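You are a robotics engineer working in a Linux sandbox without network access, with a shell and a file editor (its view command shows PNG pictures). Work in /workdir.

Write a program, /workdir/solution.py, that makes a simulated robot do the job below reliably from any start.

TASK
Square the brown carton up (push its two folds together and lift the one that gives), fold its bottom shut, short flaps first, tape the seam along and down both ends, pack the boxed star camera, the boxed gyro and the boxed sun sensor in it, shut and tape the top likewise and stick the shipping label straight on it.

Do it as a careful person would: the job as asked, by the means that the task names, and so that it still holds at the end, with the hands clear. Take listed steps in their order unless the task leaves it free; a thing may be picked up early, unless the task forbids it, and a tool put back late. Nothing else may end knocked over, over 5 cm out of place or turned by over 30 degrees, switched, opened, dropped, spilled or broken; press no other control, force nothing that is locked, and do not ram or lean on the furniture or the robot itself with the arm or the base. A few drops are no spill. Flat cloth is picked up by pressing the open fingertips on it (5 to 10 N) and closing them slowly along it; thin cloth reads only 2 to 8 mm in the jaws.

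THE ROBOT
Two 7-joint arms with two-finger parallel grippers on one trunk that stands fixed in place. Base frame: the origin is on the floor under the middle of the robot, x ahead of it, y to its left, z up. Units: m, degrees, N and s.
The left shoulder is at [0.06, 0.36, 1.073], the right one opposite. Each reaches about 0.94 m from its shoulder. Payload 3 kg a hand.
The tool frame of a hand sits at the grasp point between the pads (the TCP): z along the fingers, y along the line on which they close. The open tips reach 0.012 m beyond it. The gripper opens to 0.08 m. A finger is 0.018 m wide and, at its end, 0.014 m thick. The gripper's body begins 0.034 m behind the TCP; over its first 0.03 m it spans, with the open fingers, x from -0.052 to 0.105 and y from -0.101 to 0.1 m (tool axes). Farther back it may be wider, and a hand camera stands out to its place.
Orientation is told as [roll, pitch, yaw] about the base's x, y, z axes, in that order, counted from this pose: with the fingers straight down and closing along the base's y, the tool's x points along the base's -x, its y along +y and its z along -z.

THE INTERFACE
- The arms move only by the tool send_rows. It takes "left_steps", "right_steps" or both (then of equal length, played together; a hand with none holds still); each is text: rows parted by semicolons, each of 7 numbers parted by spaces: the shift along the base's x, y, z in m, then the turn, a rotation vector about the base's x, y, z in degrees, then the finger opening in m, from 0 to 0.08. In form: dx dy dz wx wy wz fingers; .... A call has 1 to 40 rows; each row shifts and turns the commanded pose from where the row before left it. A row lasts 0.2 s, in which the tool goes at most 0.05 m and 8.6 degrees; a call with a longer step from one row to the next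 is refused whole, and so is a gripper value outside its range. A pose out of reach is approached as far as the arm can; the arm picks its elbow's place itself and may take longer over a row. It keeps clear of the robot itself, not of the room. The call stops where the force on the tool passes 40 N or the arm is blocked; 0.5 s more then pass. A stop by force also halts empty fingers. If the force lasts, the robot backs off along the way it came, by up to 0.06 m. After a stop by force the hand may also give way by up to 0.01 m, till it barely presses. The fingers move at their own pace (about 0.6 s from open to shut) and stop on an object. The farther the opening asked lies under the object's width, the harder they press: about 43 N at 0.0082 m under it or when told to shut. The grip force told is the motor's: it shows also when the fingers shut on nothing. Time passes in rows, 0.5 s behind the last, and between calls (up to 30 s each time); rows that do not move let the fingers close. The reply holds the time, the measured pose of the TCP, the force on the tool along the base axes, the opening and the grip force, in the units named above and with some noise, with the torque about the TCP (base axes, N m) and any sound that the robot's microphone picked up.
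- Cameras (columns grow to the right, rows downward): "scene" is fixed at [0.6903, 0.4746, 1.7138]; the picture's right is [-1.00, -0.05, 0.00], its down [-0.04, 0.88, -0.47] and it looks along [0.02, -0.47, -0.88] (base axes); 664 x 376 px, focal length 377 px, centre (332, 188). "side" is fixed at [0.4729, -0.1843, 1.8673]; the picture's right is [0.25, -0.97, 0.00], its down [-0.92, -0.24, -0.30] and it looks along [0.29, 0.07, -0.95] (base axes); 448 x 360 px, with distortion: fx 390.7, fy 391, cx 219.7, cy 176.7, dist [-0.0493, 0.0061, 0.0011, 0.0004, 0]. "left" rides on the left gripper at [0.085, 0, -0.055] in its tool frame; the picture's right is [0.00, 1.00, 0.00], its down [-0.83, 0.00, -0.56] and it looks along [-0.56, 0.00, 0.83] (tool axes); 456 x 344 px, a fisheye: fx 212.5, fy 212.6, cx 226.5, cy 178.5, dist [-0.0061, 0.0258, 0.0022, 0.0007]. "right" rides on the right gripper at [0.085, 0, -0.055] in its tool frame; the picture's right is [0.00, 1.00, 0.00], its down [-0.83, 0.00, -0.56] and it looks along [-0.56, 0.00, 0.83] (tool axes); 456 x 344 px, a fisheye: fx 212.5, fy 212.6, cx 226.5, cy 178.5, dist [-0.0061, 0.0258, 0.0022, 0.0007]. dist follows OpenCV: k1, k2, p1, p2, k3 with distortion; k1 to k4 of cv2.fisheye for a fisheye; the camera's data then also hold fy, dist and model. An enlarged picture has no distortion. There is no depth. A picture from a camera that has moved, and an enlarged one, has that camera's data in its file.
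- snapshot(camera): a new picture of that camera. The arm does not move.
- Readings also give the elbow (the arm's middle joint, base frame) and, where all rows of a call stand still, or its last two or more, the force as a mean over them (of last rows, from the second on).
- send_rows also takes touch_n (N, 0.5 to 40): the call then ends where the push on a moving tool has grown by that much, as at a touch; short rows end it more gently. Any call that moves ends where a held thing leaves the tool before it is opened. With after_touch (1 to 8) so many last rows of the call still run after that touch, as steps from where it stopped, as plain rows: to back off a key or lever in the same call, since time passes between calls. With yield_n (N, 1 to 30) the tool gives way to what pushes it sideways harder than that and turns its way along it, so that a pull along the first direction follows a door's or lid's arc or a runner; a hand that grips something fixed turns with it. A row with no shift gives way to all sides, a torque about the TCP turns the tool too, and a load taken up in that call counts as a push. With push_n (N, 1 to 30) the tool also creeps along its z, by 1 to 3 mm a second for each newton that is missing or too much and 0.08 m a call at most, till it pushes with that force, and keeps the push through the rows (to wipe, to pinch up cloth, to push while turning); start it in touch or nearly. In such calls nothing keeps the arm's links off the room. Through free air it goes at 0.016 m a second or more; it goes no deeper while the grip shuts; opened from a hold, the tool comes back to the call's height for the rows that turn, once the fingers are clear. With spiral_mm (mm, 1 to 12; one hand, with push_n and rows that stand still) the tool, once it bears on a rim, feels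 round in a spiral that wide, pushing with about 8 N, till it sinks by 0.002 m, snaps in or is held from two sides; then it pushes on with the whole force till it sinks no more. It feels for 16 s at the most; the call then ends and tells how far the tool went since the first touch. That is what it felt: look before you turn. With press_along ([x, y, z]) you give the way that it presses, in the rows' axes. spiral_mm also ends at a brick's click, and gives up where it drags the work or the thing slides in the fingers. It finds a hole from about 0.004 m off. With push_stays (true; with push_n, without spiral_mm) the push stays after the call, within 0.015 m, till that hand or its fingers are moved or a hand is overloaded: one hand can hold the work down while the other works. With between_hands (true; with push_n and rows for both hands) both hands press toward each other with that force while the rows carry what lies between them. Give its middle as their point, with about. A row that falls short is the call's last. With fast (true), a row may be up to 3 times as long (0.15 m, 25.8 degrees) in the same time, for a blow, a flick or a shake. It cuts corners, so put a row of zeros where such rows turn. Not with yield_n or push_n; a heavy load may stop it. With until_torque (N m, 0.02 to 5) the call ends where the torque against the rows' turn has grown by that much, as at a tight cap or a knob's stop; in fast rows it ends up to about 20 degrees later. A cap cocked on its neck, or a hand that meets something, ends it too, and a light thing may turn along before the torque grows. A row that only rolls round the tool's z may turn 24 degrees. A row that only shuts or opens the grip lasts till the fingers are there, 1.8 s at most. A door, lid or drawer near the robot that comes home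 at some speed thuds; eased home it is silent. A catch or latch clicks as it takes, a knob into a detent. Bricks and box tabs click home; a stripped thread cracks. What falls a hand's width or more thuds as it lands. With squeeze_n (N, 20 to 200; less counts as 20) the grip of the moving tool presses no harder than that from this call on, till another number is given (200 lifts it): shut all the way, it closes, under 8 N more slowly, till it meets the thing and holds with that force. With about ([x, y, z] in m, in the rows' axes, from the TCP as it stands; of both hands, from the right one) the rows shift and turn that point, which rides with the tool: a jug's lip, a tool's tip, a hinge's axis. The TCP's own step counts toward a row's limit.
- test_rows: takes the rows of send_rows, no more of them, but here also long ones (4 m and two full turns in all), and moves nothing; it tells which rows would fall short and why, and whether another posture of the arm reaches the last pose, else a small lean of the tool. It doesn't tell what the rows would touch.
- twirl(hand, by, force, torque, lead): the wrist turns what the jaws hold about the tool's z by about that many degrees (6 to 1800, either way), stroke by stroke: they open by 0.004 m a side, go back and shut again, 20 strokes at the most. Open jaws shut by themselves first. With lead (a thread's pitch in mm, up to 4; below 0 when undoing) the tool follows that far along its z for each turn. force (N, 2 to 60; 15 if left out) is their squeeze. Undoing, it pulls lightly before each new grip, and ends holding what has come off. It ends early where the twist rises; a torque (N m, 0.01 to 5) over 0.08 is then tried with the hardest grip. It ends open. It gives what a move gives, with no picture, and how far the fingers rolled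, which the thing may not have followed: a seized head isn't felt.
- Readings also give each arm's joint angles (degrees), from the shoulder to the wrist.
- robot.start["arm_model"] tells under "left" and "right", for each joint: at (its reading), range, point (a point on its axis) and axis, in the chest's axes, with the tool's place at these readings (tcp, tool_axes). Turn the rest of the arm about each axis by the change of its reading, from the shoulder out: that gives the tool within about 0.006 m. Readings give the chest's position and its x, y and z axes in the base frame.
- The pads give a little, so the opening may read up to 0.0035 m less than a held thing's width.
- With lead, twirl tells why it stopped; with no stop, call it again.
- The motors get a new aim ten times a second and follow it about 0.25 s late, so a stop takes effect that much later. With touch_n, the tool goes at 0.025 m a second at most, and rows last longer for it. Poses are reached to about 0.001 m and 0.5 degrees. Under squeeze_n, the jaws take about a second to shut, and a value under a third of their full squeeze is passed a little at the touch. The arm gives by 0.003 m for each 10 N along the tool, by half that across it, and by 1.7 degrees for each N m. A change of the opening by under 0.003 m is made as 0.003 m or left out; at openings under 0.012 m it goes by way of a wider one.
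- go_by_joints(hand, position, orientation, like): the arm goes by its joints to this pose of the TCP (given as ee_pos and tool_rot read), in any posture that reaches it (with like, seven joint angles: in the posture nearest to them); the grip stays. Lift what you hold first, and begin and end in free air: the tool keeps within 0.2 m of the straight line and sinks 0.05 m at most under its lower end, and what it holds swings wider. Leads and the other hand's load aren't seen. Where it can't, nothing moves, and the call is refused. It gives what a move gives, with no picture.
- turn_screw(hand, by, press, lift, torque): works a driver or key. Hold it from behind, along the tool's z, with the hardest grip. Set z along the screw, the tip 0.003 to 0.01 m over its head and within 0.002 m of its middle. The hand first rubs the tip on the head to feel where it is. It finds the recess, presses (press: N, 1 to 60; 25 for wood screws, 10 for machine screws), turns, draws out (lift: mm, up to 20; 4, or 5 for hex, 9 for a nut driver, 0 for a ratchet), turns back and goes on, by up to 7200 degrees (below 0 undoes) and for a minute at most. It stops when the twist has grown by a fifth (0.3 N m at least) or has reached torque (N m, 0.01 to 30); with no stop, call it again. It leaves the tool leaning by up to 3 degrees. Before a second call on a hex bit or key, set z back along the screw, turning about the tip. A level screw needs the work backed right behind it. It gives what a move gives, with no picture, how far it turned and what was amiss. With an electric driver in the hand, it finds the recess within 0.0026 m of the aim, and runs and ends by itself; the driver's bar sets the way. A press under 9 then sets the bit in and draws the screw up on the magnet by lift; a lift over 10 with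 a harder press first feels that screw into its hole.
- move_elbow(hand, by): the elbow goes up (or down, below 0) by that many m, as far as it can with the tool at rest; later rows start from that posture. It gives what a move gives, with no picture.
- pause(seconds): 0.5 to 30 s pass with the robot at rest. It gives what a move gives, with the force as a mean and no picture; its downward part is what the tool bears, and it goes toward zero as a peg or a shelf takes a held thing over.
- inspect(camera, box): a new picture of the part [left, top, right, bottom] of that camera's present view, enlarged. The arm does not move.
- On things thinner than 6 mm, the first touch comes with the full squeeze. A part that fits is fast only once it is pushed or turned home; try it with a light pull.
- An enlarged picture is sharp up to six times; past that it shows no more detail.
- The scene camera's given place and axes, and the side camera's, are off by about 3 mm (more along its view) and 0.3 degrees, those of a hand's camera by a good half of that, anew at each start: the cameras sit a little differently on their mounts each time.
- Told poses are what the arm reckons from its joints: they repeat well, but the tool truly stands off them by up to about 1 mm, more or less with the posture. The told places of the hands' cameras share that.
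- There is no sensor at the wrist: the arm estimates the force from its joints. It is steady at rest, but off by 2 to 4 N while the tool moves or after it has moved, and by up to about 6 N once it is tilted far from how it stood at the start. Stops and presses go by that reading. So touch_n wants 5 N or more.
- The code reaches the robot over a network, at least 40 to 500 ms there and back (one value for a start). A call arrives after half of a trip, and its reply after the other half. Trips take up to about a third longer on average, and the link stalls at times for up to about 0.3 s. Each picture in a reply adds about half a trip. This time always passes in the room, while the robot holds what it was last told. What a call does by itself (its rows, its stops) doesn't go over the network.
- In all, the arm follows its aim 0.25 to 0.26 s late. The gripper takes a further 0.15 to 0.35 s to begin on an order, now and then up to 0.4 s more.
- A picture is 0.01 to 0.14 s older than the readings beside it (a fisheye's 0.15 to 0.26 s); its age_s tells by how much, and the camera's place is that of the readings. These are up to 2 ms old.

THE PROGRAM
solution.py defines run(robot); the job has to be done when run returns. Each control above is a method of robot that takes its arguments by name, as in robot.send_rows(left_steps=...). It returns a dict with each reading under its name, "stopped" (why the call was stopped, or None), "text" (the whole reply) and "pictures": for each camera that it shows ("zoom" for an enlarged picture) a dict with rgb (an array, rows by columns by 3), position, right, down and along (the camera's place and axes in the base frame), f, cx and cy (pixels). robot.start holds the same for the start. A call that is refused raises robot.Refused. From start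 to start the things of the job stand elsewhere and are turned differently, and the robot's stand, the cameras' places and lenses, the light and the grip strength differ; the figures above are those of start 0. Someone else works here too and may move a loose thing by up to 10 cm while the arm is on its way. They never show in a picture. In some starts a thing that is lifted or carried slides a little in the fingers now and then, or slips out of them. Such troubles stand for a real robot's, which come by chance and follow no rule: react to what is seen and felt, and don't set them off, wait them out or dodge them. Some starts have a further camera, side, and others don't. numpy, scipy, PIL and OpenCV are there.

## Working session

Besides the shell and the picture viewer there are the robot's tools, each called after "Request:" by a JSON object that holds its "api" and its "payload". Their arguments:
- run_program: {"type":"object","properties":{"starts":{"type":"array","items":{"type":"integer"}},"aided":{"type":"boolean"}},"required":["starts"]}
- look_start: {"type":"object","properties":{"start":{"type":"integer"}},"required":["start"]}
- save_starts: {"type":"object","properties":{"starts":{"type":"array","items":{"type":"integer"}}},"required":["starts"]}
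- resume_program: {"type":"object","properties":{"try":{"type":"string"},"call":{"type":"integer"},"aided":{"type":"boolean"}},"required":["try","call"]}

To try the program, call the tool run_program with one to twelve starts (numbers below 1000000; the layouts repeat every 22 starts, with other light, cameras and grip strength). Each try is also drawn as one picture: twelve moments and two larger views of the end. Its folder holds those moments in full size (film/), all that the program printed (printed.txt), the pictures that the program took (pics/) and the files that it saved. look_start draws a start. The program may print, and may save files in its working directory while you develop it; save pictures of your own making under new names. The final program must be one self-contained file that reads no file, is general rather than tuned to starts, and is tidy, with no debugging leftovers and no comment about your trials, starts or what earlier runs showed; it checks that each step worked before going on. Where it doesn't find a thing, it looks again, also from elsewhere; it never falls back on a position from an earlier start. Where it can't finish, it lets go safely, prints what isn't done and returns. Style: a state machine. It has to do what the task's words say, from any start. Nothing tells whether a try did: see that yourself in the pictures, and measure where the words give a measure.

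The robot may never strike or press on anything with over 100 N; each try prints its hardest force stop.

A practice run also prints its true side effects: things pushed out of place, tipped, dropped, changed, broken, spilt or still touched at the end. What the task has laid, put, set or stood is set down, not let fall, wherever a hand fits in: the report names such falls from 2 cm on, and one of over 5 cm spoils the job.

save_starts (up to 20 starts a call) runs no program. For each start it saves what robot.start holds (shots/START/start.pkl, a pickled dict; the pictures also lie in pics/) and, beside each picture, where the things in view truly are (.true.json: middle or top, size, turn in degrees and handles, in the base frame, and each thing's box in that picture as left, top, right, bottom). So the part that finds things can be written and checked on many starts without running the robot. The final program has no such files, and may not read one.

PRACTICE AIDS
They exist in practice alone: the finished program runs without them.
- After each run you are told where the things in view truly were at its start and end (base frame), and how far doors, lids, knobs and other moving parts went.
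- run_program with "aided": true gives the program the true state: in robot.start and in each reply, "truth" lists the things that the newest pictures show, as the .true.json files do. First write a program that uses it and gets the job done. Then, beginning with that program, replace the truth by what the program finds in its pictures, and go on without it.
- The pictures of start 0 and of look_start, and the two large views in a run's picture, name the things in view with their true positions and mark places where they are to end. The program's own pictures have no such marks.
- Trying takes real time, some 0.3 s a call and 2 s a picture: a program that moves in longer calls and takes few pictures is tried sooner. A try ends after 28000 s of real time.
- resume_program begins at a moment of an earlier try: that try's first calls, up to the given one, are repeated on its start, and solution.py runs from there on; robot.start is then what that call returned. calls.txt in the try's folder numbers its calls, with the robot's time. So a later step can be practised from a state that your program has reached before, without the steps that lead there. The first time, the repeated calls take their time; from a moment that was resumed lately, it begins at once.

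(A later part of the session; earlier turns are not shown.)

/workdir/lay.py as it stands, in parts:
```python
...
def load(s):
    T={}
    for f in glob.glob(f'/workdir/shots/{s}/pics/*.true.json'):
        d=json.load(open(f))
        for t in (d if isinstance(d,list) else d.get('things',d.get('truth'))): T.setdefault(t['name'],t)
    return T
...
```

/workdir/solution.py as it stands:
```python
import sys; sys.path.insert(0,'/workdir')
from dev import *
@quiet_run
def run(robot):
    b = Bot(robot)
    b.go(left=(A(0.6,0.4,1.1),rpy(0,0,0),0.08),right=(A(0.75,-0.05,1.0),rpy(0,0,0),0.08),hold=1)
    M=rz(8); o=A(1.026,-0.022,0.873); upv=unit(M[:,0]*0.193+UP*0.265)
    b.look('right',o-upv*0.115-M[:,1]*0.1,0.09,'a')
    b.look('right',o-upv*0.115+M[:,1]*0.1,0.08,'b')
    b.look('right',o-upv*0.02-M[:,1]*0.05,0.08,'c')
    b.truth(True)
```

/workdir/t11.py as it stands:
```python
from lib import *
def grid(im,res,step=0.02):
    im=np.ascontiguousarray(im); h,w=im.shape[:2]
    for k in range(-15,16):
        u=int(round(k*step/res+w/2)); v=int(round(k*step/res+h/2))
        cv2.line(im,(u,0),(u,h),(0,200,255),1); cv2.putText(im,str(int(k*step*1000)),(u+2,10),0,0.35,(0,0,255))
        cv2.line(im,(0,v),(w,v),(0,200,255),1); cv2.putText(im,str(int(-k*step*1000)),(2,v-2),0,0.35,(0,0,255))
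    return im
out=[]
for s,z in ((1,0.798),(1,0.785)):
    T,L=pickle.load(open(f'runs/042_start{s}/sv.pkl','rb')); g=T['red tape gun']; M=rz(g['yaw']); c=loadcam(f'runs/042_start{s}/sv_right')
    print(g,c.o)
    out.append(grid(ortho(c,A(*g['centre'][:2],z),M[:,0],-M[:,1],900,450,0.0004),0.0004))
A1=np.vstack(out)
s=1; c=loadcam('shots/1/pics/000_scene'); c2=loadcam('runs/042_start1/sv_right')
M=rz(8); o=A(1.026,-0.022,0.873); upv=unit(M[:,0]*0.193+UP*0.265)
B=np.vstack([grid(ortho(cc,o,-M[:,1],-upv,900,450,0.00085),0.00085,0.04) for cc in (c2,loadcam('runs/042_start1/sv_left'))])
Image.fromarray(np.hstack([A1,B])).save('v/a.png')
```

```bash
cd /workdir && for r in 018 030 031 032 034 038 039; do echo "=== $r"; cat runs/${r}_start0/solution.py; done; cat lay.py; cat mont.py; cat t14.py
```

```text
=== 018
import sys; sys.path.insert(0,'/workdir')
from dev import *
@quiet_run
def run(robot):
    b = Bot(robot)
    square(b,A(0.746,0.009,TZ),-2.6,(0.66,0.0))
    b.look('scene',A(0.66,0,0.82),0.25,'s1')
    T=b.truth(True)
    c=A(*T['brown carton']['centre']); M=rz(T['brown carton']['yaw']+90)
    tip(b,A(c[0],c[1],TZ+0.0785),A(0.66,0,TZ+0.1255),35,-55,TZ+0.16,M0=M)
    b.look('scene',A(0.66,0,0.88),0.25,'s2')
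    b.look('side',A(0.66,0,0.88),0.25,'s3')
    b.truth(True)
=== 030
import sys; sys.path.insert(0,'/workdir')
from dev import *
@quiet_run
def run(robot):
    b = Bot(robot); K=('top flap',)
    b.go(left=(A(0.6,0.3,1.1),rpy(0,0,0),0.03),quiet=True)
    M=rz(-7); G=A(0.76,-0.35,0.769)+M@A(-0.037,-0.0165,0)
    gunback(b,G,-7); b.snap('scene','s0'); b.truth(True)
    tip(b,A(0.666,-0.051,0.866),A(0.68,-0.03,TZ+0.1135),30,-60,TZ+0.185,half=0.0785,M0=rz(-20))
    b.look('scene',A(0.66,0,0.88),0.25,'s1'); b.truth(True)
    tip(b,A(0.68-0.025,-0.03,TZ+0.1135),A(0.68,-0.03,TZ+0.0825),35,-55,TZ+0.175,half=0.0785)
    b.look('scene',A(0.66,0,0.88),0.25,'s2'); b.truth(True)
=== 031
import sys; sys.path.insert(0,'/workdir')
from dev import *
@quiet_run
def run(robot):
    b = Bot(robot); K=('k top flap','front top flap')
    b.snap('scene','s0')
    O=A(0.680,-0.032,0.8395); M=rz(88)
    def mv(L,v=0.08,**k): b.go(left=[splaypose(O,M,1,*x) for x in L],right=[splaypose(O,M,-1,*x) for x in L],v=v,quiet=True,**k)
    b.go(left=off(splaypose(O,M,1,0,0.055,20,0.012),A(0,0.05,0.08)),right=off(splaypose(O,M,-1,0,0.055,20,0.012),A(0,-0.05,0.08)),quiet=True)
    b.go(left=off(splaypose(O,M,1,0,0.055,20,0.016),up*0.04),right=off(splaypose(O,M,-1,0,0.055,20,0.016),up*0.04),quiet=True); rep(b,'over',K)
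    mv([(0,0.055,20,0.016)]); rep(b,'in',K); b.show()
    for be in (20,40,55,65):
        mv([(be,0.055,20)],v=0.04); rep(b,f'{be}',K)
    b.look('scene',O,0.25,'s1')
    b.upd(robot.pause(seconds=4))
    mv([(45,0.055,20),(30,0.06,20)],v=0.06); rep(b,'back',K)
    b.go(left=off(b.cmd['left']+(0.06,),up*0.06),right=off(b.cmd['right']+(0.06,),up*0.06),quiet=True)
    b.go(left=(A(0.61,0.3,1.0),lean(-6,30),0.08),right=(A(0.65,-0.4,1.0),lean(60,30),0.08),quiet=True); rep(b,'away',K)
    b.look('scene',O,0.25,'s2')
    def pack(h,P,top,yp,yq,across,zfloor,name):
        G=A(P[0],P[1],top-0.005)
        b.go(**{h:(G+up*0.08,lean(yp,30),0.08)},quiet=True); b.look(h,G,0.1,name+'0')
        b.go(**{h:(G,None,0.08)},v=0.1,quiet=True); b.go(**{h:(G,None,0.0)},hold=3,quiet=True)
        b.go(**{h:(G+up*0.25,None,0.0)},quiet=True); b.show('lift',[h])
        Q=A(*(O+M[:,0]*across)[:2],zfloor+top-TZ-0.005)
        swing(b,h,A(Q[0],Q[1],1.0),yp,yq,30,30); b.show('above',[h]); b.look(h,Q,0.2,name+'1')
        ax=b.cmd[h][1][:,2]
        b.go(**{h:(Q+up*0.012,None,0.0)},v=0.08,quiet=True); b.show('low',[h]); rep(b,'low',K)
        b.go(**{h:(Q-up*0.004,None,0.0)},touch_n=6,quiet=True); b.show('down',[h])
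        b.look('scene',O,0.25,name+'2')
        b.go(**{h:(None,None,0.08)},hold=3,quiet=True); b.go(**{h:(A(Q[0],Q[1],1.0),None,0.08)},v=0.1,quiet=True); b.show('up',[h]); b.truth(('boxed','inside','top flap'))
    pack('left',(0.612,0.324),0.78,-6,-92,0.03,TZ+0.005,'g')
    swing(b,'left',A(0.6,0.22,1.0),-92,90,30,30)
    pack('left',(0.602,0.224),0.772,0,88,-0.034,TZ+0.008,'u')
    b.go(left=(A(0.6,0.3,1.05),None,0.08),quiet=True)
    pack('right',(0.8,-0.554),0.782,157,-92,0.02,TZ+0.044,'c')
    b.go(right=(A(0.6,-0.3,1.05),None,0.08),quiet=True)
    b.look('scene',O,0.25,'s3')
=== 032
import sys; sys.path.insert(0,'/workdir')
from dev import *
@quiet_run
def run(robot):
    b = Bot(robot); K=('top flap',)
    b.snap('scene','s0')
    O=A(0.680,-0.032,0.8395); M=rz(88)
    h='right'; G=A(0.8,-0.554,0.777)
    b.go(right=(G+up*0.08,lean(157,22),0.08),quiet=True)
    b.go(**{h:(G,None,0.08)},v=0.1,quiet=True); b.go(**{h:(G,None,0.0)},hold=3,quiet=True)
    b.go(**{h:(G+up*0.25,None,0.0)},quiet=True); b.show('lift',[h])
    swing(b,h,A(0.55,-0.35,1.02),157,100,22,22); swing(b,h,A(0.55,-0.3,1.02),100,-92,22,22)
    Q=A(*(O+M[:,0]*0.018)[:2],TZ+0.044+0.037)
    b.go(right=(A(Q[0],Q[1],1.0),None,0.0))
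    b.go(**{h:(Q+up*0.012,None,0.0)},v=0.08,quiet=True); b.show('low',[h]); rep(b,'low',K)
    b.go(**{h:(Q-up*0.004,None,0.0)},touch_n=6,quiet=True); b.show('down',[h])
    b.go(**{h:(None,None,0.07)},hold=3,quiet=True); b.go(**{h:(A(Q[0],Q[1],1.0),None,0.07)},v=0.1,quiet=True); b.show('up',[h]); b.truth(('boxed',))
    b.go(right=(A(0.6,-0.3,1.05),lean(-45,0),0.08),quiet=True)
    b.look('scene',O,0.25,'s1')
    # un-splay
    def mv(L,v=0.08,**k): b.go(left=[longpose(O,M,1,*x) for x in L],right=[longpose(O,M,-1,*x) for x in L],v=v,quiet=True,**k)
    b.go(left=(A(0.6,0.3,1.05),lean(0,0),0.08),right=(A(0.6,-0.3,1.05),lean(30,0),0.08),quiet=True)
    b.go(left=off(longpose(O,M,1,-35,0.06,50,0.03),up*0.07),right=off(longpose(O,M,-1,-35,0.06,50,0.03),up*0.07),quiet=True); b.show()
    mv([(-35,0.062,55,0.015)]); rep(b,'at',K)
    for be,t in ((-20,45),(0,35),(20,30),(35,30)):
        mv([(be,0.06,t)],v=0.05); rep(b,f'{be}',K)
        mv([(be-35,0.06,t+10)],v=0.08); rep(b,f'   rest',K)
    b.go(left=(A(0.6,0.3,1.05),lean(0,0),0.08),right=(A(0.6,-0.3,1.05),lean(30,0),0.08),quiet=True)
    b.look('scene',O,0.25,'s2')
=== 034
import sys; sys.path.insert(0,'/workdir')
from dev import *
@quiet_run
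def run(robot):
    b = Bot(robot); K=('top flap',)
    b.snap('scene','s0')
    r=b.upd(robot.go_by_joints(hand='right',position=[0.55,-0.3,1.05],orientation=[0,0,0],like=[0,20,20,115,0,70,10])); b.cmd['right']=b.meas('right')
    O=A(0.680,-0.032,0.8395)
    b.go(left=(A(0.57,0.1,1.05),rpy(0,0,88),0.04),quiet=True)
    drag(b,'left',O,88,A(0.66,0,0.8395),0,A(0,1,0),0.11,0,0,1)
    O=A(0.66,0,0.8395)
    shortflaps(b,O,np.eye(3),K); b.look('scene',O,0.2,'s2'); rep(b,'rest',K)
    b.go(left=(A(0.6,0.3,1.05),rpy(0,0,0),0.08),right=(A(0.52,-0.2,1.05),rpy(0,0,60),0.08),quiet=True)
    O1=A(0.663,-0.05,0.8395); drag(b,'right',O,0,O1,70,A(-1,0,0),0.075,0.004,35,1)
    b.go(right=(A(0.6,-0.3,1.05),rpy(0,0,100),0.08),left=(A(0.6,0.25,1.05),rpy(0,0,-60),0.08),quiet=True)
    longflaps(b,O1,rz(70),K)
    b.go(left=(A(0.6,0.25,1.05),rpy(0,0,-45),0.08),right=(A(0.6,-0.3,1.05),rpy(0,0,70),0.08),quiet=True)
    b.look('scene',O,0.2,'s3'); b.truth(True)
    M=rz(-7); G=A(0.761,-0.351,0.769)+M@A(-0.037,-0.0165,0)
    b.go(right=[(G+up*0.2,rpy(0,0,-7),0.05),(G+up*0.05,None,None)],quiet=True); b.go(right=(G,None,None),v=0.06,quiet=True)
    b.go(right=(G,None,0),hold=4,quiet=True); b.show('grip',['right'])
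    b.go(right=(G+up*0.3,None,0),quiet=True)
=== 038
import sys; sys.path.insert(0,'/workdir')
from dev import *
@quiet_run
def run(robot):
    b = Bot(robot); K=('k top flap','front top flap')
    b.snap('scene','s0')
    O=A(0.6635,-0.051,0.847)
    tape(b,O,rz(70),K)
    joints(b,'left',A(0.6,0.35,1.1),rpy(0,0,0),[-16,1,22,121,0,58,7])
    G=A(0.761,-0.351,0.769)+rz(-7)@A(-0.037,-0.0165,0)
    joints(b,'right',A(0.65,-0.36,1.1),rpy(0,0,-7),[0,20,0,110,0,60,10])
    gunback(b,G,-7); b.look('scene',O,0.16,'s1')
    L=A(0.844,0.329,0.815); a=rz(24)[:,0]; H=L-a*0.019
    p,R,_=pinchpose(H-a*0.07+up*0.05,a,40,0.03)
    joints(b,'left',p,R,[1,46,4,94,-116,27,43])
    b.go(left=pinchpose(H-a*0.06+up*0.006,a,40,0.04),v=0.1,quiet=True)
    b.go(left=pinchpose(H-a*0.016+up*0.006,a,40,0.04),v=0.04,quiet=True); b.look('left',H,0.05,'s2')
    T=H+(-a*C(40)+up*S(40))*0.022
    b.go(left=pinchpose(T,a,40,0.02),v=0.03); b.look('left',H,0.05,'s3')
    b.go(left=pinchpose(T,a,40,0.0),hold=4); b.look('left',H,0.05,'s4'); b.truth(('label',))
    b.go(left=[pinchpose(T-a*0.04+up*0.005,a,40,0.0),pinchpose(T-a*0.12+up*0.06,a,38,0.0)],v=0.05); b.truth(('label',))
=== 039
import sys; sys.path.insert(0,'/workdir')
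from dev import *
@quiet_run
def run(robot):
    b = Bot(robot); b.snap('scene','s0')
    def lab(tag): T=b.truth()['shipping label']; print(tag,T['centre'],T['yaw'],T['tilt'],T['foot_top_z'],b.last['left_force'],b.last['right_force'],b.last['stopped'],b.q('left').round(),b.q('right').round(),[l for l in b.last['text'].split('\n') if 'heard' in l or 'reach' in l])
    O=A(0.6655,-0.052,0.8455); a=rz(-20)[:,0]; s=rz(-20)[:,1]; F=O+a*0.05
    joints(b,'right',*campose(O-a*0.113-up*0.05,O-a*0.26-s*0.05+up*0.08),[-30,50,50,100,-30,60,-60]); b.look('right',O-a*0.113-up*0.05,0.08,'s1')
    def pose(th,p,r=0.076,dz=0,g=0.0):
        H=F+(-a*C(th)+up*S(th))*r+up*dz
        return pinchpose(H+(-a*C(p)+up*S(p))*0.026,a,p,g)
    pr=lambda x,dz,lat=-0.01,g=0.024: holdpose(O+a*x+s*lat+up*dz,-s,50,g,a)
    joints(b,'right',*off(pr(0.02,0.08),-s*0.08)[:2],[-30,50,50,100,-30,60,-60]); b.show()
    b.go(left=pinchpose(A(0.68,0.25,0.96),rz(24)[:,0],38,0),quiet=True)
    b.go(left=pose(48,38,dz=0.04),quiet=True); lab('above')
    b.go(left=[pose(48,38,dz=0.005),pose(30,42,0.075),pose(15,46,0.0755),pose(3,48,0.076)],v=0.03,w=15,quiet=True); lab('laid')
    b.go(right=pr(0.015,0.03),v=0.1,quiet=True); b.look('right',O,0.09,'s2')
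    b.go(right=pr(0.015,-0.006),v=0.03,hold=3,quiet=True); lab('press'); b.look('right',O,0.09,'s3')
    hr=pr(0.015,-0.006)
    b.go(left=pose(3,48,0.076,g=0.014),right=hr,hold=3,quiet=True); lab('open')
    p,R,g=pose(3,48,0.076,g=0.014); b.go(left=(p-R[:,2]*0.012,R,0.02),right=hr,v=0.02,quiet=True); lab('back'); b.look('right',O,0.09,'s4')
    b.go(left=(p-R[:,2]*0.03-a*0.01,R,0.02),right=hr,v=0.02,quiet=True); lab('back'); b.look('right',O,0.09,'s5')
    b.go(left=(p-R[:,2]*0.1,R,0.02),right=hr,v=0.05,quiet=True); lab('back')
    b.go(left=(A(0.55,0.3,1.05),R,0.02),right=pr(0.015,0.03),quiet=True); lab('up'); b.look('right',O,0.09,'s6')
    b.go(right=[pr(-0.026,0.03)],quiet=True);b.go(right=[pr(-0.026,-0.006)],v=0.03,hold=3,quiet=True); lab('press2')
    b.go(right=[pr(-0.026,0.05)],quiet=True); lab('up'); b.look('right',O,0.09,'s7'); b.go(right=off(pr(0,0.15),-s*0.15),quiet=True);  b.look('scene',O,0.14,'s8')
import json,glob,numpy as np
from PIL import Image,ImageDraw
from lib import *
def load(s):
    T={}
    for f in glob.glob(f'/workdir/shots/{s}/pics/*.true.json'):
        d=json.load(open(f))
        for t in (d if isinstance(d,list) else d.get('things',d.get('truth'))): T.setdefault(t['name'],t)
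    return T
if __name__=='__main__':
    T=load(0)
    for n,t in T.items(): print(n,{k:v for k,v in t.items() if k not in('name','box')})
def flat(T):
    """front wall centre, yaw(my convention) from the back wall pivot"""
    t=T['brown carton back wall']; ax=A(*t['axis']); yaw=np.degrees(np.arctan2(-ax[1],-ax[0]))
    return A(*t['pivot'][:2],TZ)+rz(yaw)[:,1]*0.26,yaw
import sys
from PIL import Image, ImageDraw
def mont(files, out, cols=2, scale=1.0, label=True):
    ims=[Image.open(f).convert('RGB') for f in files]
    ims=[m.resize((int(m.width*scale),int(m.height*scale)),Image.LANCZOS) for m in ims]
    w=max(m.width for m in ims); h=max(m.height for m in ims)
    rows=(len(ims)+cols-1)//cols
    W=Image.new('RGB',(w*cols,h*rows))
    d=ImageDraw.Draw(W)
    for i,m in enumerate(ims):
        W.paste(m,((i%cols)*w,(i//cols)*h))
        if label: d.text(((i%cols)*w+3,(i//cols)*h+3),files[i].split('/')[-1],fill=(255,255,0))
    W.save(out)
if __name__=='__main__':
    mont(sys.argv[4:],sys.argv[1],int(sys.argv[2]),float(sys.argv[3]))
from lib import *
exec(open('t11.py').read().split('out=[]')[0])
T,L=pickle.load(open('runs/042_start4/sv.pkl','rb')); t=T['shipping label']; M=rz(t['yaw']+90); print(t,T['label feeder'])
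c=loadcam('runs/042_start4/sv_left'); a=grid(ortho(c,A(*t['centre']),M[:,0],-M[:,1],800,600,0.00025),0.00025,0.01)
c=loadcam('runs/004_start0/feed') if False else loadcam('runs/038_start0/s2')
M=rz(24); b=grid(ortho(c,A(0.844,0.329,0.815),M[:,0],-M[:,1],800,600,0.00025),0.00025,0.01)
Image.fromarray(np.hstack([a,b])).save('v/a.png')
```

```bash
cd /workdir && ls runs; ls runs/042_start0 runs/042_start0/pics; cat runs/042_start0/solution.py; cat runs/042_start0/sv_left.json; python3 -c "
import pickle
T,L=pickle.load(open('runs/042_start0/sv.pkl','rb'))
for t in (T.values() if isinstance(T,dict) else T): print({k:v for k,v in t.items() if k not in ('box',)})
print(L.keys())
"
```

```text
003_start0
004_start0
005_start0
006_start0
007_start0
008_start0
009_start0
010_start0
011_start0
012_start0
013_start0
014_start0
015_start0
016_start0
017_start0
018_start0
019_start0
020_start0
021_start0
022_start0
023_start0
024_start0
025_start0
026_start0
027_start0
028_start0
029_start0
030_start0
031_start0
032_start0
033_start0
034_start0
035_start0
036_start0
037_start0
038_start0
039_start0
042_start0
042_start1
042_start10
042_start2
042_start3
042_start4
042_start5
042_start6
042_start7
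042_start8
042_start9
043_start1
runs/042_start0:
calls.txt
film
film.png
log.txt
pics
printed.txt
solution.py
sv.pkl
sv_left.json
sv_left.png
sv_right.json
sv_right.png
sv_scene.json
sv_scene.png

runs/042_start0/pics:
000_left.json
000_left.png
000_right.json
000_right.png
000_scene.json
000_scene.png
000_side.json
000_side.png
002_left.json
002_left.png
003_right.json
003_right.png
004_scene.json
004_scene.png
import sys; sys.path.insert(0,'/workdir')
from dev import *
@quiet_run
def run(robot):
    t0=time.time(); print(time.ctime())
    b = Bot(robot)
    b.go(left=(A(0.67,0.27,1.1),rpy(0,0,0),0.08),right=(A(0.67,-0.22,1.1),rpy(0,0,0),0.08),hold=1)
    T={}
    for c in ('left','right','scene'):
        b.snap(c,'sv_'+c); T.update(b.truth())
    pickle.dump((T,b.last),open('sv.pkl','wb'))
    print(time.time()-t0,time.ctime(),b.last['t'])
{"position": [0.5849, 0.2697, 1.1547], "right": [-0.0, 1.0, -0.0013], "down": [0.8269, 0.0007, 0.5623], "along": [0.5623, -0.0011, -0.827], "f": 212.5, "cx": 226.5, "cy": 178.5, "fy": 212.6, "dist": [-0.0061, 0.0258, 0.0022, 0.0007], "model": "fisheye", "age_s": 0.171}{'name': 'boxed star camera', 'centre': [0.8, -0.554, 0.761], 'size': [0.095, 0.052, 0.042], 'yaw': -23.0, 'tilt': 0, 'foot_top_z': [0.74, 0.782]}
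{'name': 'brown carton inside', 'top': [0.701, 0.011, 0.818], 'size': [0.208, 0.138], 'yaw': -93.0}
{'name': 'boxed gyro', 'centre': [0.612, 0.324, 0.76], 'size': [0.075, 0.052, 0.04], 'yaw': -6.0, 'tilt': 0, 'foot_top_z': [0.74, 0.78]}
{'name': 'boxed sun sensor', 'centre': [0.602, 0.224, 0.756], 'size': [0.07, 0.045, 0.032], 'yaw': -90.0, 'tilt': 0, 'foot_top_z': [0.74, 0.772]}
{'name': 'shipping label', 'centre': [0.844, 0.329, 0.815], 'size': [0.076, 0.114, 0.0], 'yaw': -66.0, 'tilt': 0, 'foot_top_z': [0.814, 0.816]}
{'name': 'brown carton back bottom flap', 'centre': [0.65, -0.137, 0.751], 'handles': [[0.619, -0.171, 0.751]], 'moves': 'turns', 'axis': [-0.04, -1.0, 0.0], 'pivot': [0.689, -0.139, 0.751], 'now': 0.0, 'shut_open': [90.0, 0.0]}
{'name': 'brown carton back wall', 'centre': [0.739, -0.141, 0.751], 'moves': 'turns', 'axis': [-1.0, 0.04, 0.0], 'pivot': [0.734, -0.251, 0.749], 'now': 178.0, 'shut_open': [90.0, 0.0]}
{'name': 'red tape gun', 'centre': [0.76, -0.35, 0.769], 'size': [0.307, 0.125, 0.058], 'yaw': -7.0, 'tilt': 0, 'foot_top_z': [0.74, 0.798], 'handles': [[0.665, -0.355, 0.769]]}
{'name': 'label feeder', 'centre': [0.868, 0.339, 0.777], 'size': [0.12, 0.118, 0.075], 'yaw': -66.0, 'tilt': 0, 'foot_top_z': [0.74, 0.815]}
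{'name': 'brown carton back top flap', 'centre': [0.828, -0.145, 0.751], 'handles': [[0.858, -0.146, 0.751]], 'moves': 'turns', 'axis': [0.04, 1.0, 0.0], 'pivot': [0.79, -0.143, 0.751], 'now': 0.0, 'shut_open': [90.0, 0.0]}
{'name': 'brown carton left bottom flap', 'centre': [0.663, 0.048, 0.748], 'handles': [[0.632, 0.025, 0.749]], 'moves': 'turns', 'axis': [-0.04, -1.0, 0.03], 'pivot': [0.701, 0.046, 0.748], 'now': 0.0, 'shut_open': [90.0, 0.0]}
{'name': 'brown carton left wall', 'centre': [0.747, 0.044, 0.748], 'moves': 'turns', 'axis': [-1.0, 0.04, 0.0], 'pivot': [0.744, -0.031, 0.749], 'now': 2.0, 'shut_open': [90.0, 0.0]}
{'name': 'brown carton front bottom flap', 'centre': [0.657, 0.013, 0.742], 'handles': [[0.629, 0.05, 0.742]], 'moves': 'turns', 'axis': [0.04, 1.0, 0.0], 'pivot': [0.695, 0.011, 0.742], 'now': 0.0, 'shut_open': [90.0, 0.0]}
dict_keys(['stopped', 'text', 't', 'left_ee_pos', 'left_tool_rot', 'left_force', 'left_wrist_torque', 'left_grip_width', 'left_gripper_force', 'left_joint angles', 'left_elbow', 'right_ee_pos', 'right_tool_rot', 'right_force', 'right_wrist_torque', 'right_grip_width', 'right_gripper_force', 'right_joint angles', 'right_elbow', 'chest position', 'chest axes', 'truth', 'pictures', 'arm_model', "left joints allow a turn about the tool's z of", "right joints allow a turn about the tool's z of"])
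```

```bash
cd /workdir && python3 - <<'E'
from lay import *
T=load(0)
for n,t in T.items(): print(n,{k:v for k,v in t.items() if k not in('name','box')})
E
python3 mont.py v/a.png 2 1.6 runs/042_start1/sv_left.png runs/042_start1/sv_right.png runs/042_start6/sv_left.png runs/042_start6/sv_right.png
```

```text
brown carton {'centre': [0.746, 0.009, 0.742], 'size': [0.22, 0.101, 0.004], 'yaw': -93.0, 'tilt': 0, 'foot_top_z': [0.74, 0.743]}
boxed star camera {'centre': [0.8, -0.554, 0.761], 'size': [0.095, 0.052, 0.042], 'yaw': -23.0, 'tilt': 0, 'foot_top_z': [0.74, 0.782]}
brown carton inside {'top': [0.701, 0.011, 0.818], 'size': [0.208, 0.138], 'yaw': -93.0}
boxed gyro {'centre': [0.612, 0.324, 0.76], 'size': [0.075, 0.052, 0.04], 'yaw': -6.0, 'tilt': 0, 'foot_top_z': [0.74, 0.78]}
boxed sun sensor {'centre': [0.602, 0.224, 0.756], 'size': [0.07, 0.045, 0.032], 'yaw': -90.0, 'tilt': 0, 'foot_top_z': [0.74, 0.772]}
shipping label {'centre': [0.844, 0.329, 0.815], 'size': [0.076, 0.114, 0.0], 'yaw': -66.0, 'tilt': 0, 'foot_top_z': [0.814, 0.816]}
brown carton back bottom flap {'centre': [0.65, -0.137, 0.751], 'handles': [[0.619, -0.171, 0.751]], 'moves': 'turns', 'axis': [-0.04, -1.0, 0.0], 'pivot': [0.689, -0.139, 0.751], 'now': 0.0, 'shut_open': [90.0, 0.0]}
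brown carton back wall {'centre': [0.739, -0.141, 0.751], 'moves': 'turns', 'axis': [-1.0, 0.04, 0.0], 'pivot': [0.734, -0.251, 0.749], 'now': 178.0, 'shut_open': [90.0, 0.0]}
brown carton front bottom flap {'centre': [0.657, 0.013, 0.742], 'handles': [[0.629, 0.05, 0.742]], 'moves': 'turns', 'axis': [0.04, 1.0, 0.0], 'pivot': [0.695, 0.011, 0.742], 'now': 0.0, 'shut_open': [90.0, 0.0]}
brown carton left bottom flap {'centre': [0.663, 0.048, 0.748], 'handles': [[0.632, 0.025, 0.749]], 'moves': 'turns', 'axis': [-0.04, -1.0, 0.03], 'pivot': [0.701, 0.046, 0.748], 'now': 0.0, 'shut_open': [90.0, 0.0]}
label feeder {'centre': [0.868, 0.339, 0.777], 'size': [0.12, 0.118, 0.075], 'yaw': -66.0, 'tilt': 0, 'foot_top_z': [0.74, 0.815]}
red tape gun {'centre': [0.76, -0.35, 0.769], 'size': [0.307, 0.125, 0.058], 'yaw': -7.0, 'tilt': 0, 'foot_top_z': [0.74, 0.798], 'handles': [[0.665, -0.355, 0.769]]}
brown carton left wall {'centre': [0.747, 0.044, 0.748], 'moves': 'turns', 'axis': [-1.0, 0.04, 0.0], 'pivot': [0.744, -0.031, 0.749], 'now': 2.0, 'shut_open': [90.0, 0.0]}
brown carton back top flap {'centre': [0.828, -0.145, 0.751], 'handles': [[0.858, -0.146, 0.751]], 'moves': 'turns', 'axis': [0.04, 1.0, 0.0], 'pivot': [0.79, -0.143, 0.751], 'now': 0.0, 'shut_open': [90.0, 0.0]}
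```

View /workdir/v/a.png

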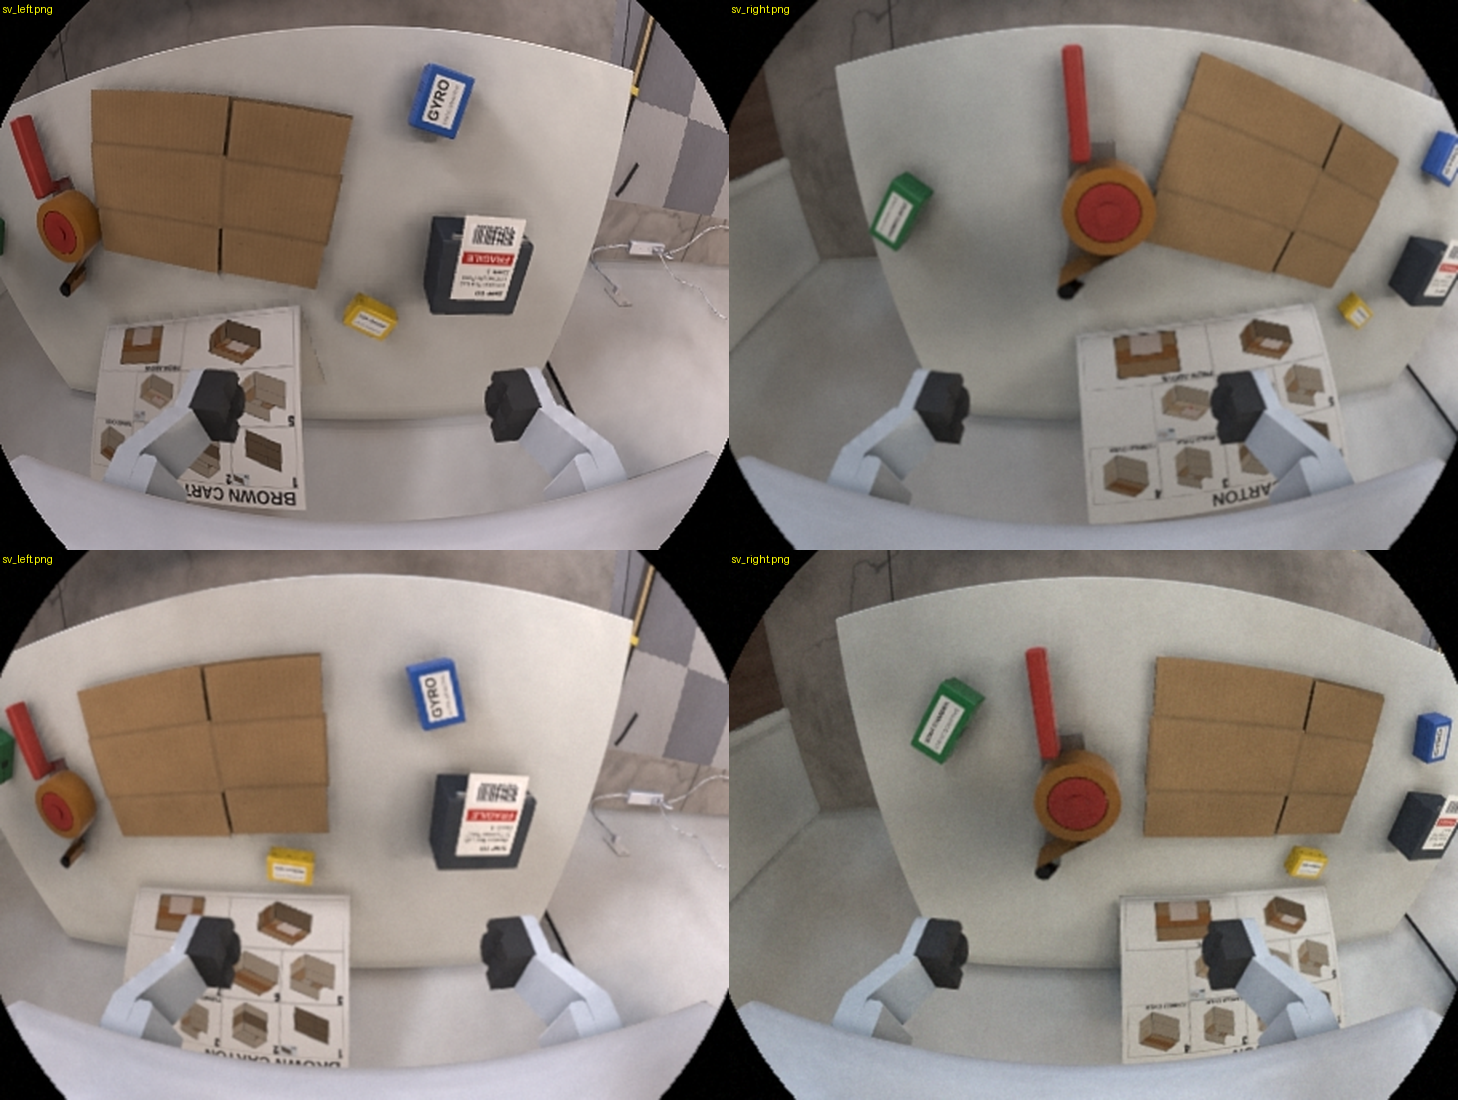

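```bash
cd /workdir && cat t13.py; cat runs/038_start0/calls.txt | tail -45 | cut -c1-150; python3 - <<'E'
from lay import *
import glob
for s in range(22):
    T=load(s)
    n=[k for k in T if 'carton' not in k and 'boxed' not in k and k not in('shipping label','label feeder','red tape gun')]
    print(s,[(k,T[k].get('centre'),T[k].get('yaw'),T[k].get('size')) for k in n])
E
```

```text
from dev import *; from kin import *
path=[(-0.15,0.06,30),(-0.14,-0.05,30),(-0.12,-0.05,30),(-0.1,0.003,25),(0,0.003,5),(0.05,0.002,-25),(0.085,0,-55),(0.104,0,-70),(0.134,-0.014,-85),(0.119,-0.06,-85),(0.12,-0.06,-35),(0.16,-0.05,-35)]
for y in (-0.05,-0.01,0.03):
 for x in (0.625,0.645,0.663):
  for seam in (62,66,70,74):
    out=[]
    for z in (0.847,0.921):
        O=A(x,y,z); d=rz(seam)[:,1]
        W=[gunpose(O+d*xx+UP*zz,d,al) for xx,zz,al in path]
        o=ARM['right'].track(W,[-47,54,59,88,61,52,90],null=0.1,pr=False)
        m=[ARM['right'].margin(q) for q,_,_ in o]; k=int(np.argmin(m))
        out.append(f'err {max(e for _,e,_ in o)*1000:.0f} margin {min(m):.0f} at {k} q4 {min(q[3] for q,_,_ in o):.0f} q5 {max(q[4] for q,_,_ in o):.0f} q6 {min(q[5] for q,_,_ in o):.0f}')
    print(y,x,seam,' | '.join(out))
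215 495.1 s send_rows
216 495.4 s snapshot
217 500.9 s send_rows
218 502.1 s send_rows
219 504.0 s send_rows
220 505.2 s send_rows
221 507.9 s send_rows
222 510.3 s send_rows
223 511.8 s send_rows
224 514.2 s send_rows
225 517.4 s send_rows
226 521.6 s send_rows
227 526.5 s send_rows
228 528.4 s send_rows
229 531.2 s send_rows
230 534.3 s send_rows
231 538.6 s send_rows
232 540.1 s send_rows
233 542.5 s send_rows
234 544.6 s send_rows
235 545.8 s send_rows
236 547.0 s send_rows
237 548.5 s send_rows
238 550.3 s send_rows
239 551.8 s send_rows
240 554.8 s go_by_joints
241 559.8 s go_by_joints
242 561.8 s send_rows
243 564.1 s send_rows
244 565.7 s send_rows
245 568.4 s send_rows
246 570.5 s send_rows
247 570.8 s inspect
248 574.5 s go_by_joints
249 575.8 s send_rows
250 577.8 s send_rows
251 578.1 s snapshot
252 578.6 s inspect
253 580.5 s send_rows
254 580.8 s snapshot
255 581.2 s inspect
256 582.7 s send_rows
257 583.0 s snapshot
258 583.4 s inspect
259 587.6 s send_rows
0 []
1 [('leaflet', [1.026, -0.022, 0.873], -82.0, [0.42, 0.193, 0.265])]
2 []
3 []
4 []
5 []
6 []
7 []
8 []
9 []
10 []
11 []
12 []
13 []
14 []
15 []
16 []
17 []
18 []
19 []
20 []
21 []
```

```bash
cd /workdir && python3 t13.py; python3 - <<'E'
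import pickle
for s in range(11):
    T,L=pickle.load(open(f'runs/042_start{s}/sv.pkl','rb'))
    print(s,T.get('leaflet'))
E
```

```text
-0.05 0.625 62 err 0 margin 10 at 7 q4 78 q5 154 q6 32 | err 0 margin 3 at 7 q4 79 q5 161 q6 32
-0.05 0.625 66 err 0 margin 16 at 7 q4 72 q5 148 q6 38 | err 4 margin 0 at 8 q4 73 q5 164 q6 38
-0.05 0.625 70 err 0 margin 21 at 8 q4 65 q5 143 q6 42 | err 0 margin 3 at 9 q4 66 q5 161 q6 44
-0.05 0.625 74 err 0 margin 20 at 8 q4 57 q5 136 q6 46 | err 0 margin 14 at 8 q4 58 q5 147 q6 42
-0.05 0.645 62 err 0 margin 11 at 7 q4 71 q5 153 q6 33 | err 10 margin 0 at 8 q4 73 q5 164 q6 32
-0.05 0.645 66 err 0 margin 17 at 8 q4 64 q5 147 q6 38 | err 0 margin 0 at 8 q4 66 q5 164 q6 39
-0.05 0.645 70 err 0 margin 23 at 8 q4 56 q5 141 q6 42 | err 0 margin 14 at 7 q4 57 q5 150 q6 39
-0.05 0.645 74 err 0 margin 18 at 0 q4 44 q5 134 q6 47 | err 0 margin 13 at 0 q4 45 q5 143 q6 42
-0.05 0.663 62 err 0 margin 13 at 7 q4 64 q5 151 q6 34 | err 0 margin 5 at 8 q4 66 q5 159 q6 34
-0.05 0.663 66 err 0 margin 18 at 8 q4 56 q5 146 q6 39 | err 0 margin 1 at 8 q4 57 q5 163 q6 40
-0.05 0.663 70 err 0 margin 19 at 0 q4 44 q5 140 q6 43 | err 0 margin 13 at 0 q4 45 q5 147 q6 38
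-0.05 0.663 74 err 362 margin 0 at 2 q4 6 q5 89 q6 57 | err 4 margin 0 at 0 q4 27 q5 139 q6 38
-0.01 0.625 62 err 0 margin 7 at 7 q4 76 q5 157 q6 30 | err 0 margin 0 at 7 q4 78 q5 164 q6 29
-0.01 0.625 66 err 0 margin 11 at 7 q4 70 q5 153 q6 35 | err 9 margin 0 at 8 q4 71 q5 164 q6 34
-0.01 0.625 70 err 0 margin 17 at 8 q4 63 q5 147 q6 39 | err 0 margin 0 at 8 q4 64 q5 164 q6 40
-0.01 0.625 74 err 0 margin 23 at 0 q4 54 q5 141 q6 42 | err 0 margin 14 at 7 q4 55 q5 150 q6 39
-0.01 0.645 62 err 0 margin 8 at 7 q4 70 q5 156 q6 30 | err 0 margin 2 at 7 q4 71 q5 162 q6 29
-0.01 0.645 66 err 0 margin 13 at 8 q4 62 q5 151 q6 35 | err 0 margin 6 at 8 q4 64 q5 158 q6 35
-0.01 0.645 70 err 0 margin 18 at 8 q4 53 q5 146 q6 40 | err 0 margin 1 at 8 q4 55 q5 163 q6 41
-0.01 0.645 74 err 0 margin 17 at 0 q4 39 q5 140 q6 43 | err 0 margin 11 at 0 q4 41 q5 146 q6 39
-0.01 0.663 62 err 0 margin 9 at 7 q4 62 q5 155 q6 31 | err 0 margin 3 at 7 q4 64 q5 161 q6 30
-0.01 0.663 66 err 0 margin 14 at 8 q4 53 q5 150 q6 36 | err 0 margin 7 at 8 q4 55 q5 157 q6 34
-0.01 0.663 70 err 0 margin 18 at 0 q4 39 q5 144 q6 40 | err 0 margin 12 at 0 q4 42 q5 151 q6 36
-0.01 0.663 74 err 363 margin 0 at 3 q4 6 q5 89 q6 46 | err 11 margin 0 at 0 q4 20 q5 142 q6 17
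0.03 0.625 62 err 0 margin 5 at 7 q4 74 q5 159 q6 29 | err 2 margin 0 at 7 q4 75 q5 164 q6 26
0.03 0.625 66 err 0 margin 8 at 7 q4 67 q5 156 q6 31 | err 0 margin 2 at 7 q4 69 q5 162 q6 31
0.03 0.625 70 err 0 margin 13 at 8 q4 60 q5 151 q6 36 | err 0 margin 6 at 8 q4 61 q5 158 q6 34
0.03 0.625 74 err 0 margin 19 at 8 q4 50 q5 145 q6 40 | err 0 margin 12 at 8 q4 51 q5 152 q6 36
0.03 0.645 62 err 0 margin 5 at 7 q4 67 q5 159 q6 28 | err 1 margin 0 at 7 q4 68 q5 164 q6 26
0.03 0.645 66 err 0 margin 10 at 7 q4 59 q5 154 q6 32 | err 0 margin 4 at 8 q4 61 q5 160 q6 31
0.03 0.645 70 err 0 margin 15 at 8 q4 49 q5 149 q6 37 | err 0 margin 8 at 8 q4 50 q5 156 q6 33
0.03 0.645 74 err 1 margin 11 at 1 q4 25 q5 143 q6 39 | err 0 margin 7 at 0 q4 30 q5 150 q6 37
0.03 0.663 62 err 0 margin 6 at 7 q4 59 q5 158 q6 28 | err 0 margin 0 at 7 q4 61 q5 164 q6 26
0.03 0.663 66 err 0 margin 11 at 8 q4 49 q5 153 q6 33 | err 0 margin 5 at 8 q4 51 q5 159 q6 33
0.03 0.663 70 err 0 margin 13 at 1 q4 26 q5 148 q6 38 | err 0 margin 9 at 0 q4 33 q5 155 q6 34
0.03 0.663 74 err 17 margin 0 at 1 q4 21 q5 139 q6 17 | err 18 margin 1 at 0 q4 30 q5 146 q6 5
0 None
1 None
2 None
3 None
4 None
5 None
6 None
7 None
8 None
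9 None
10 None
```

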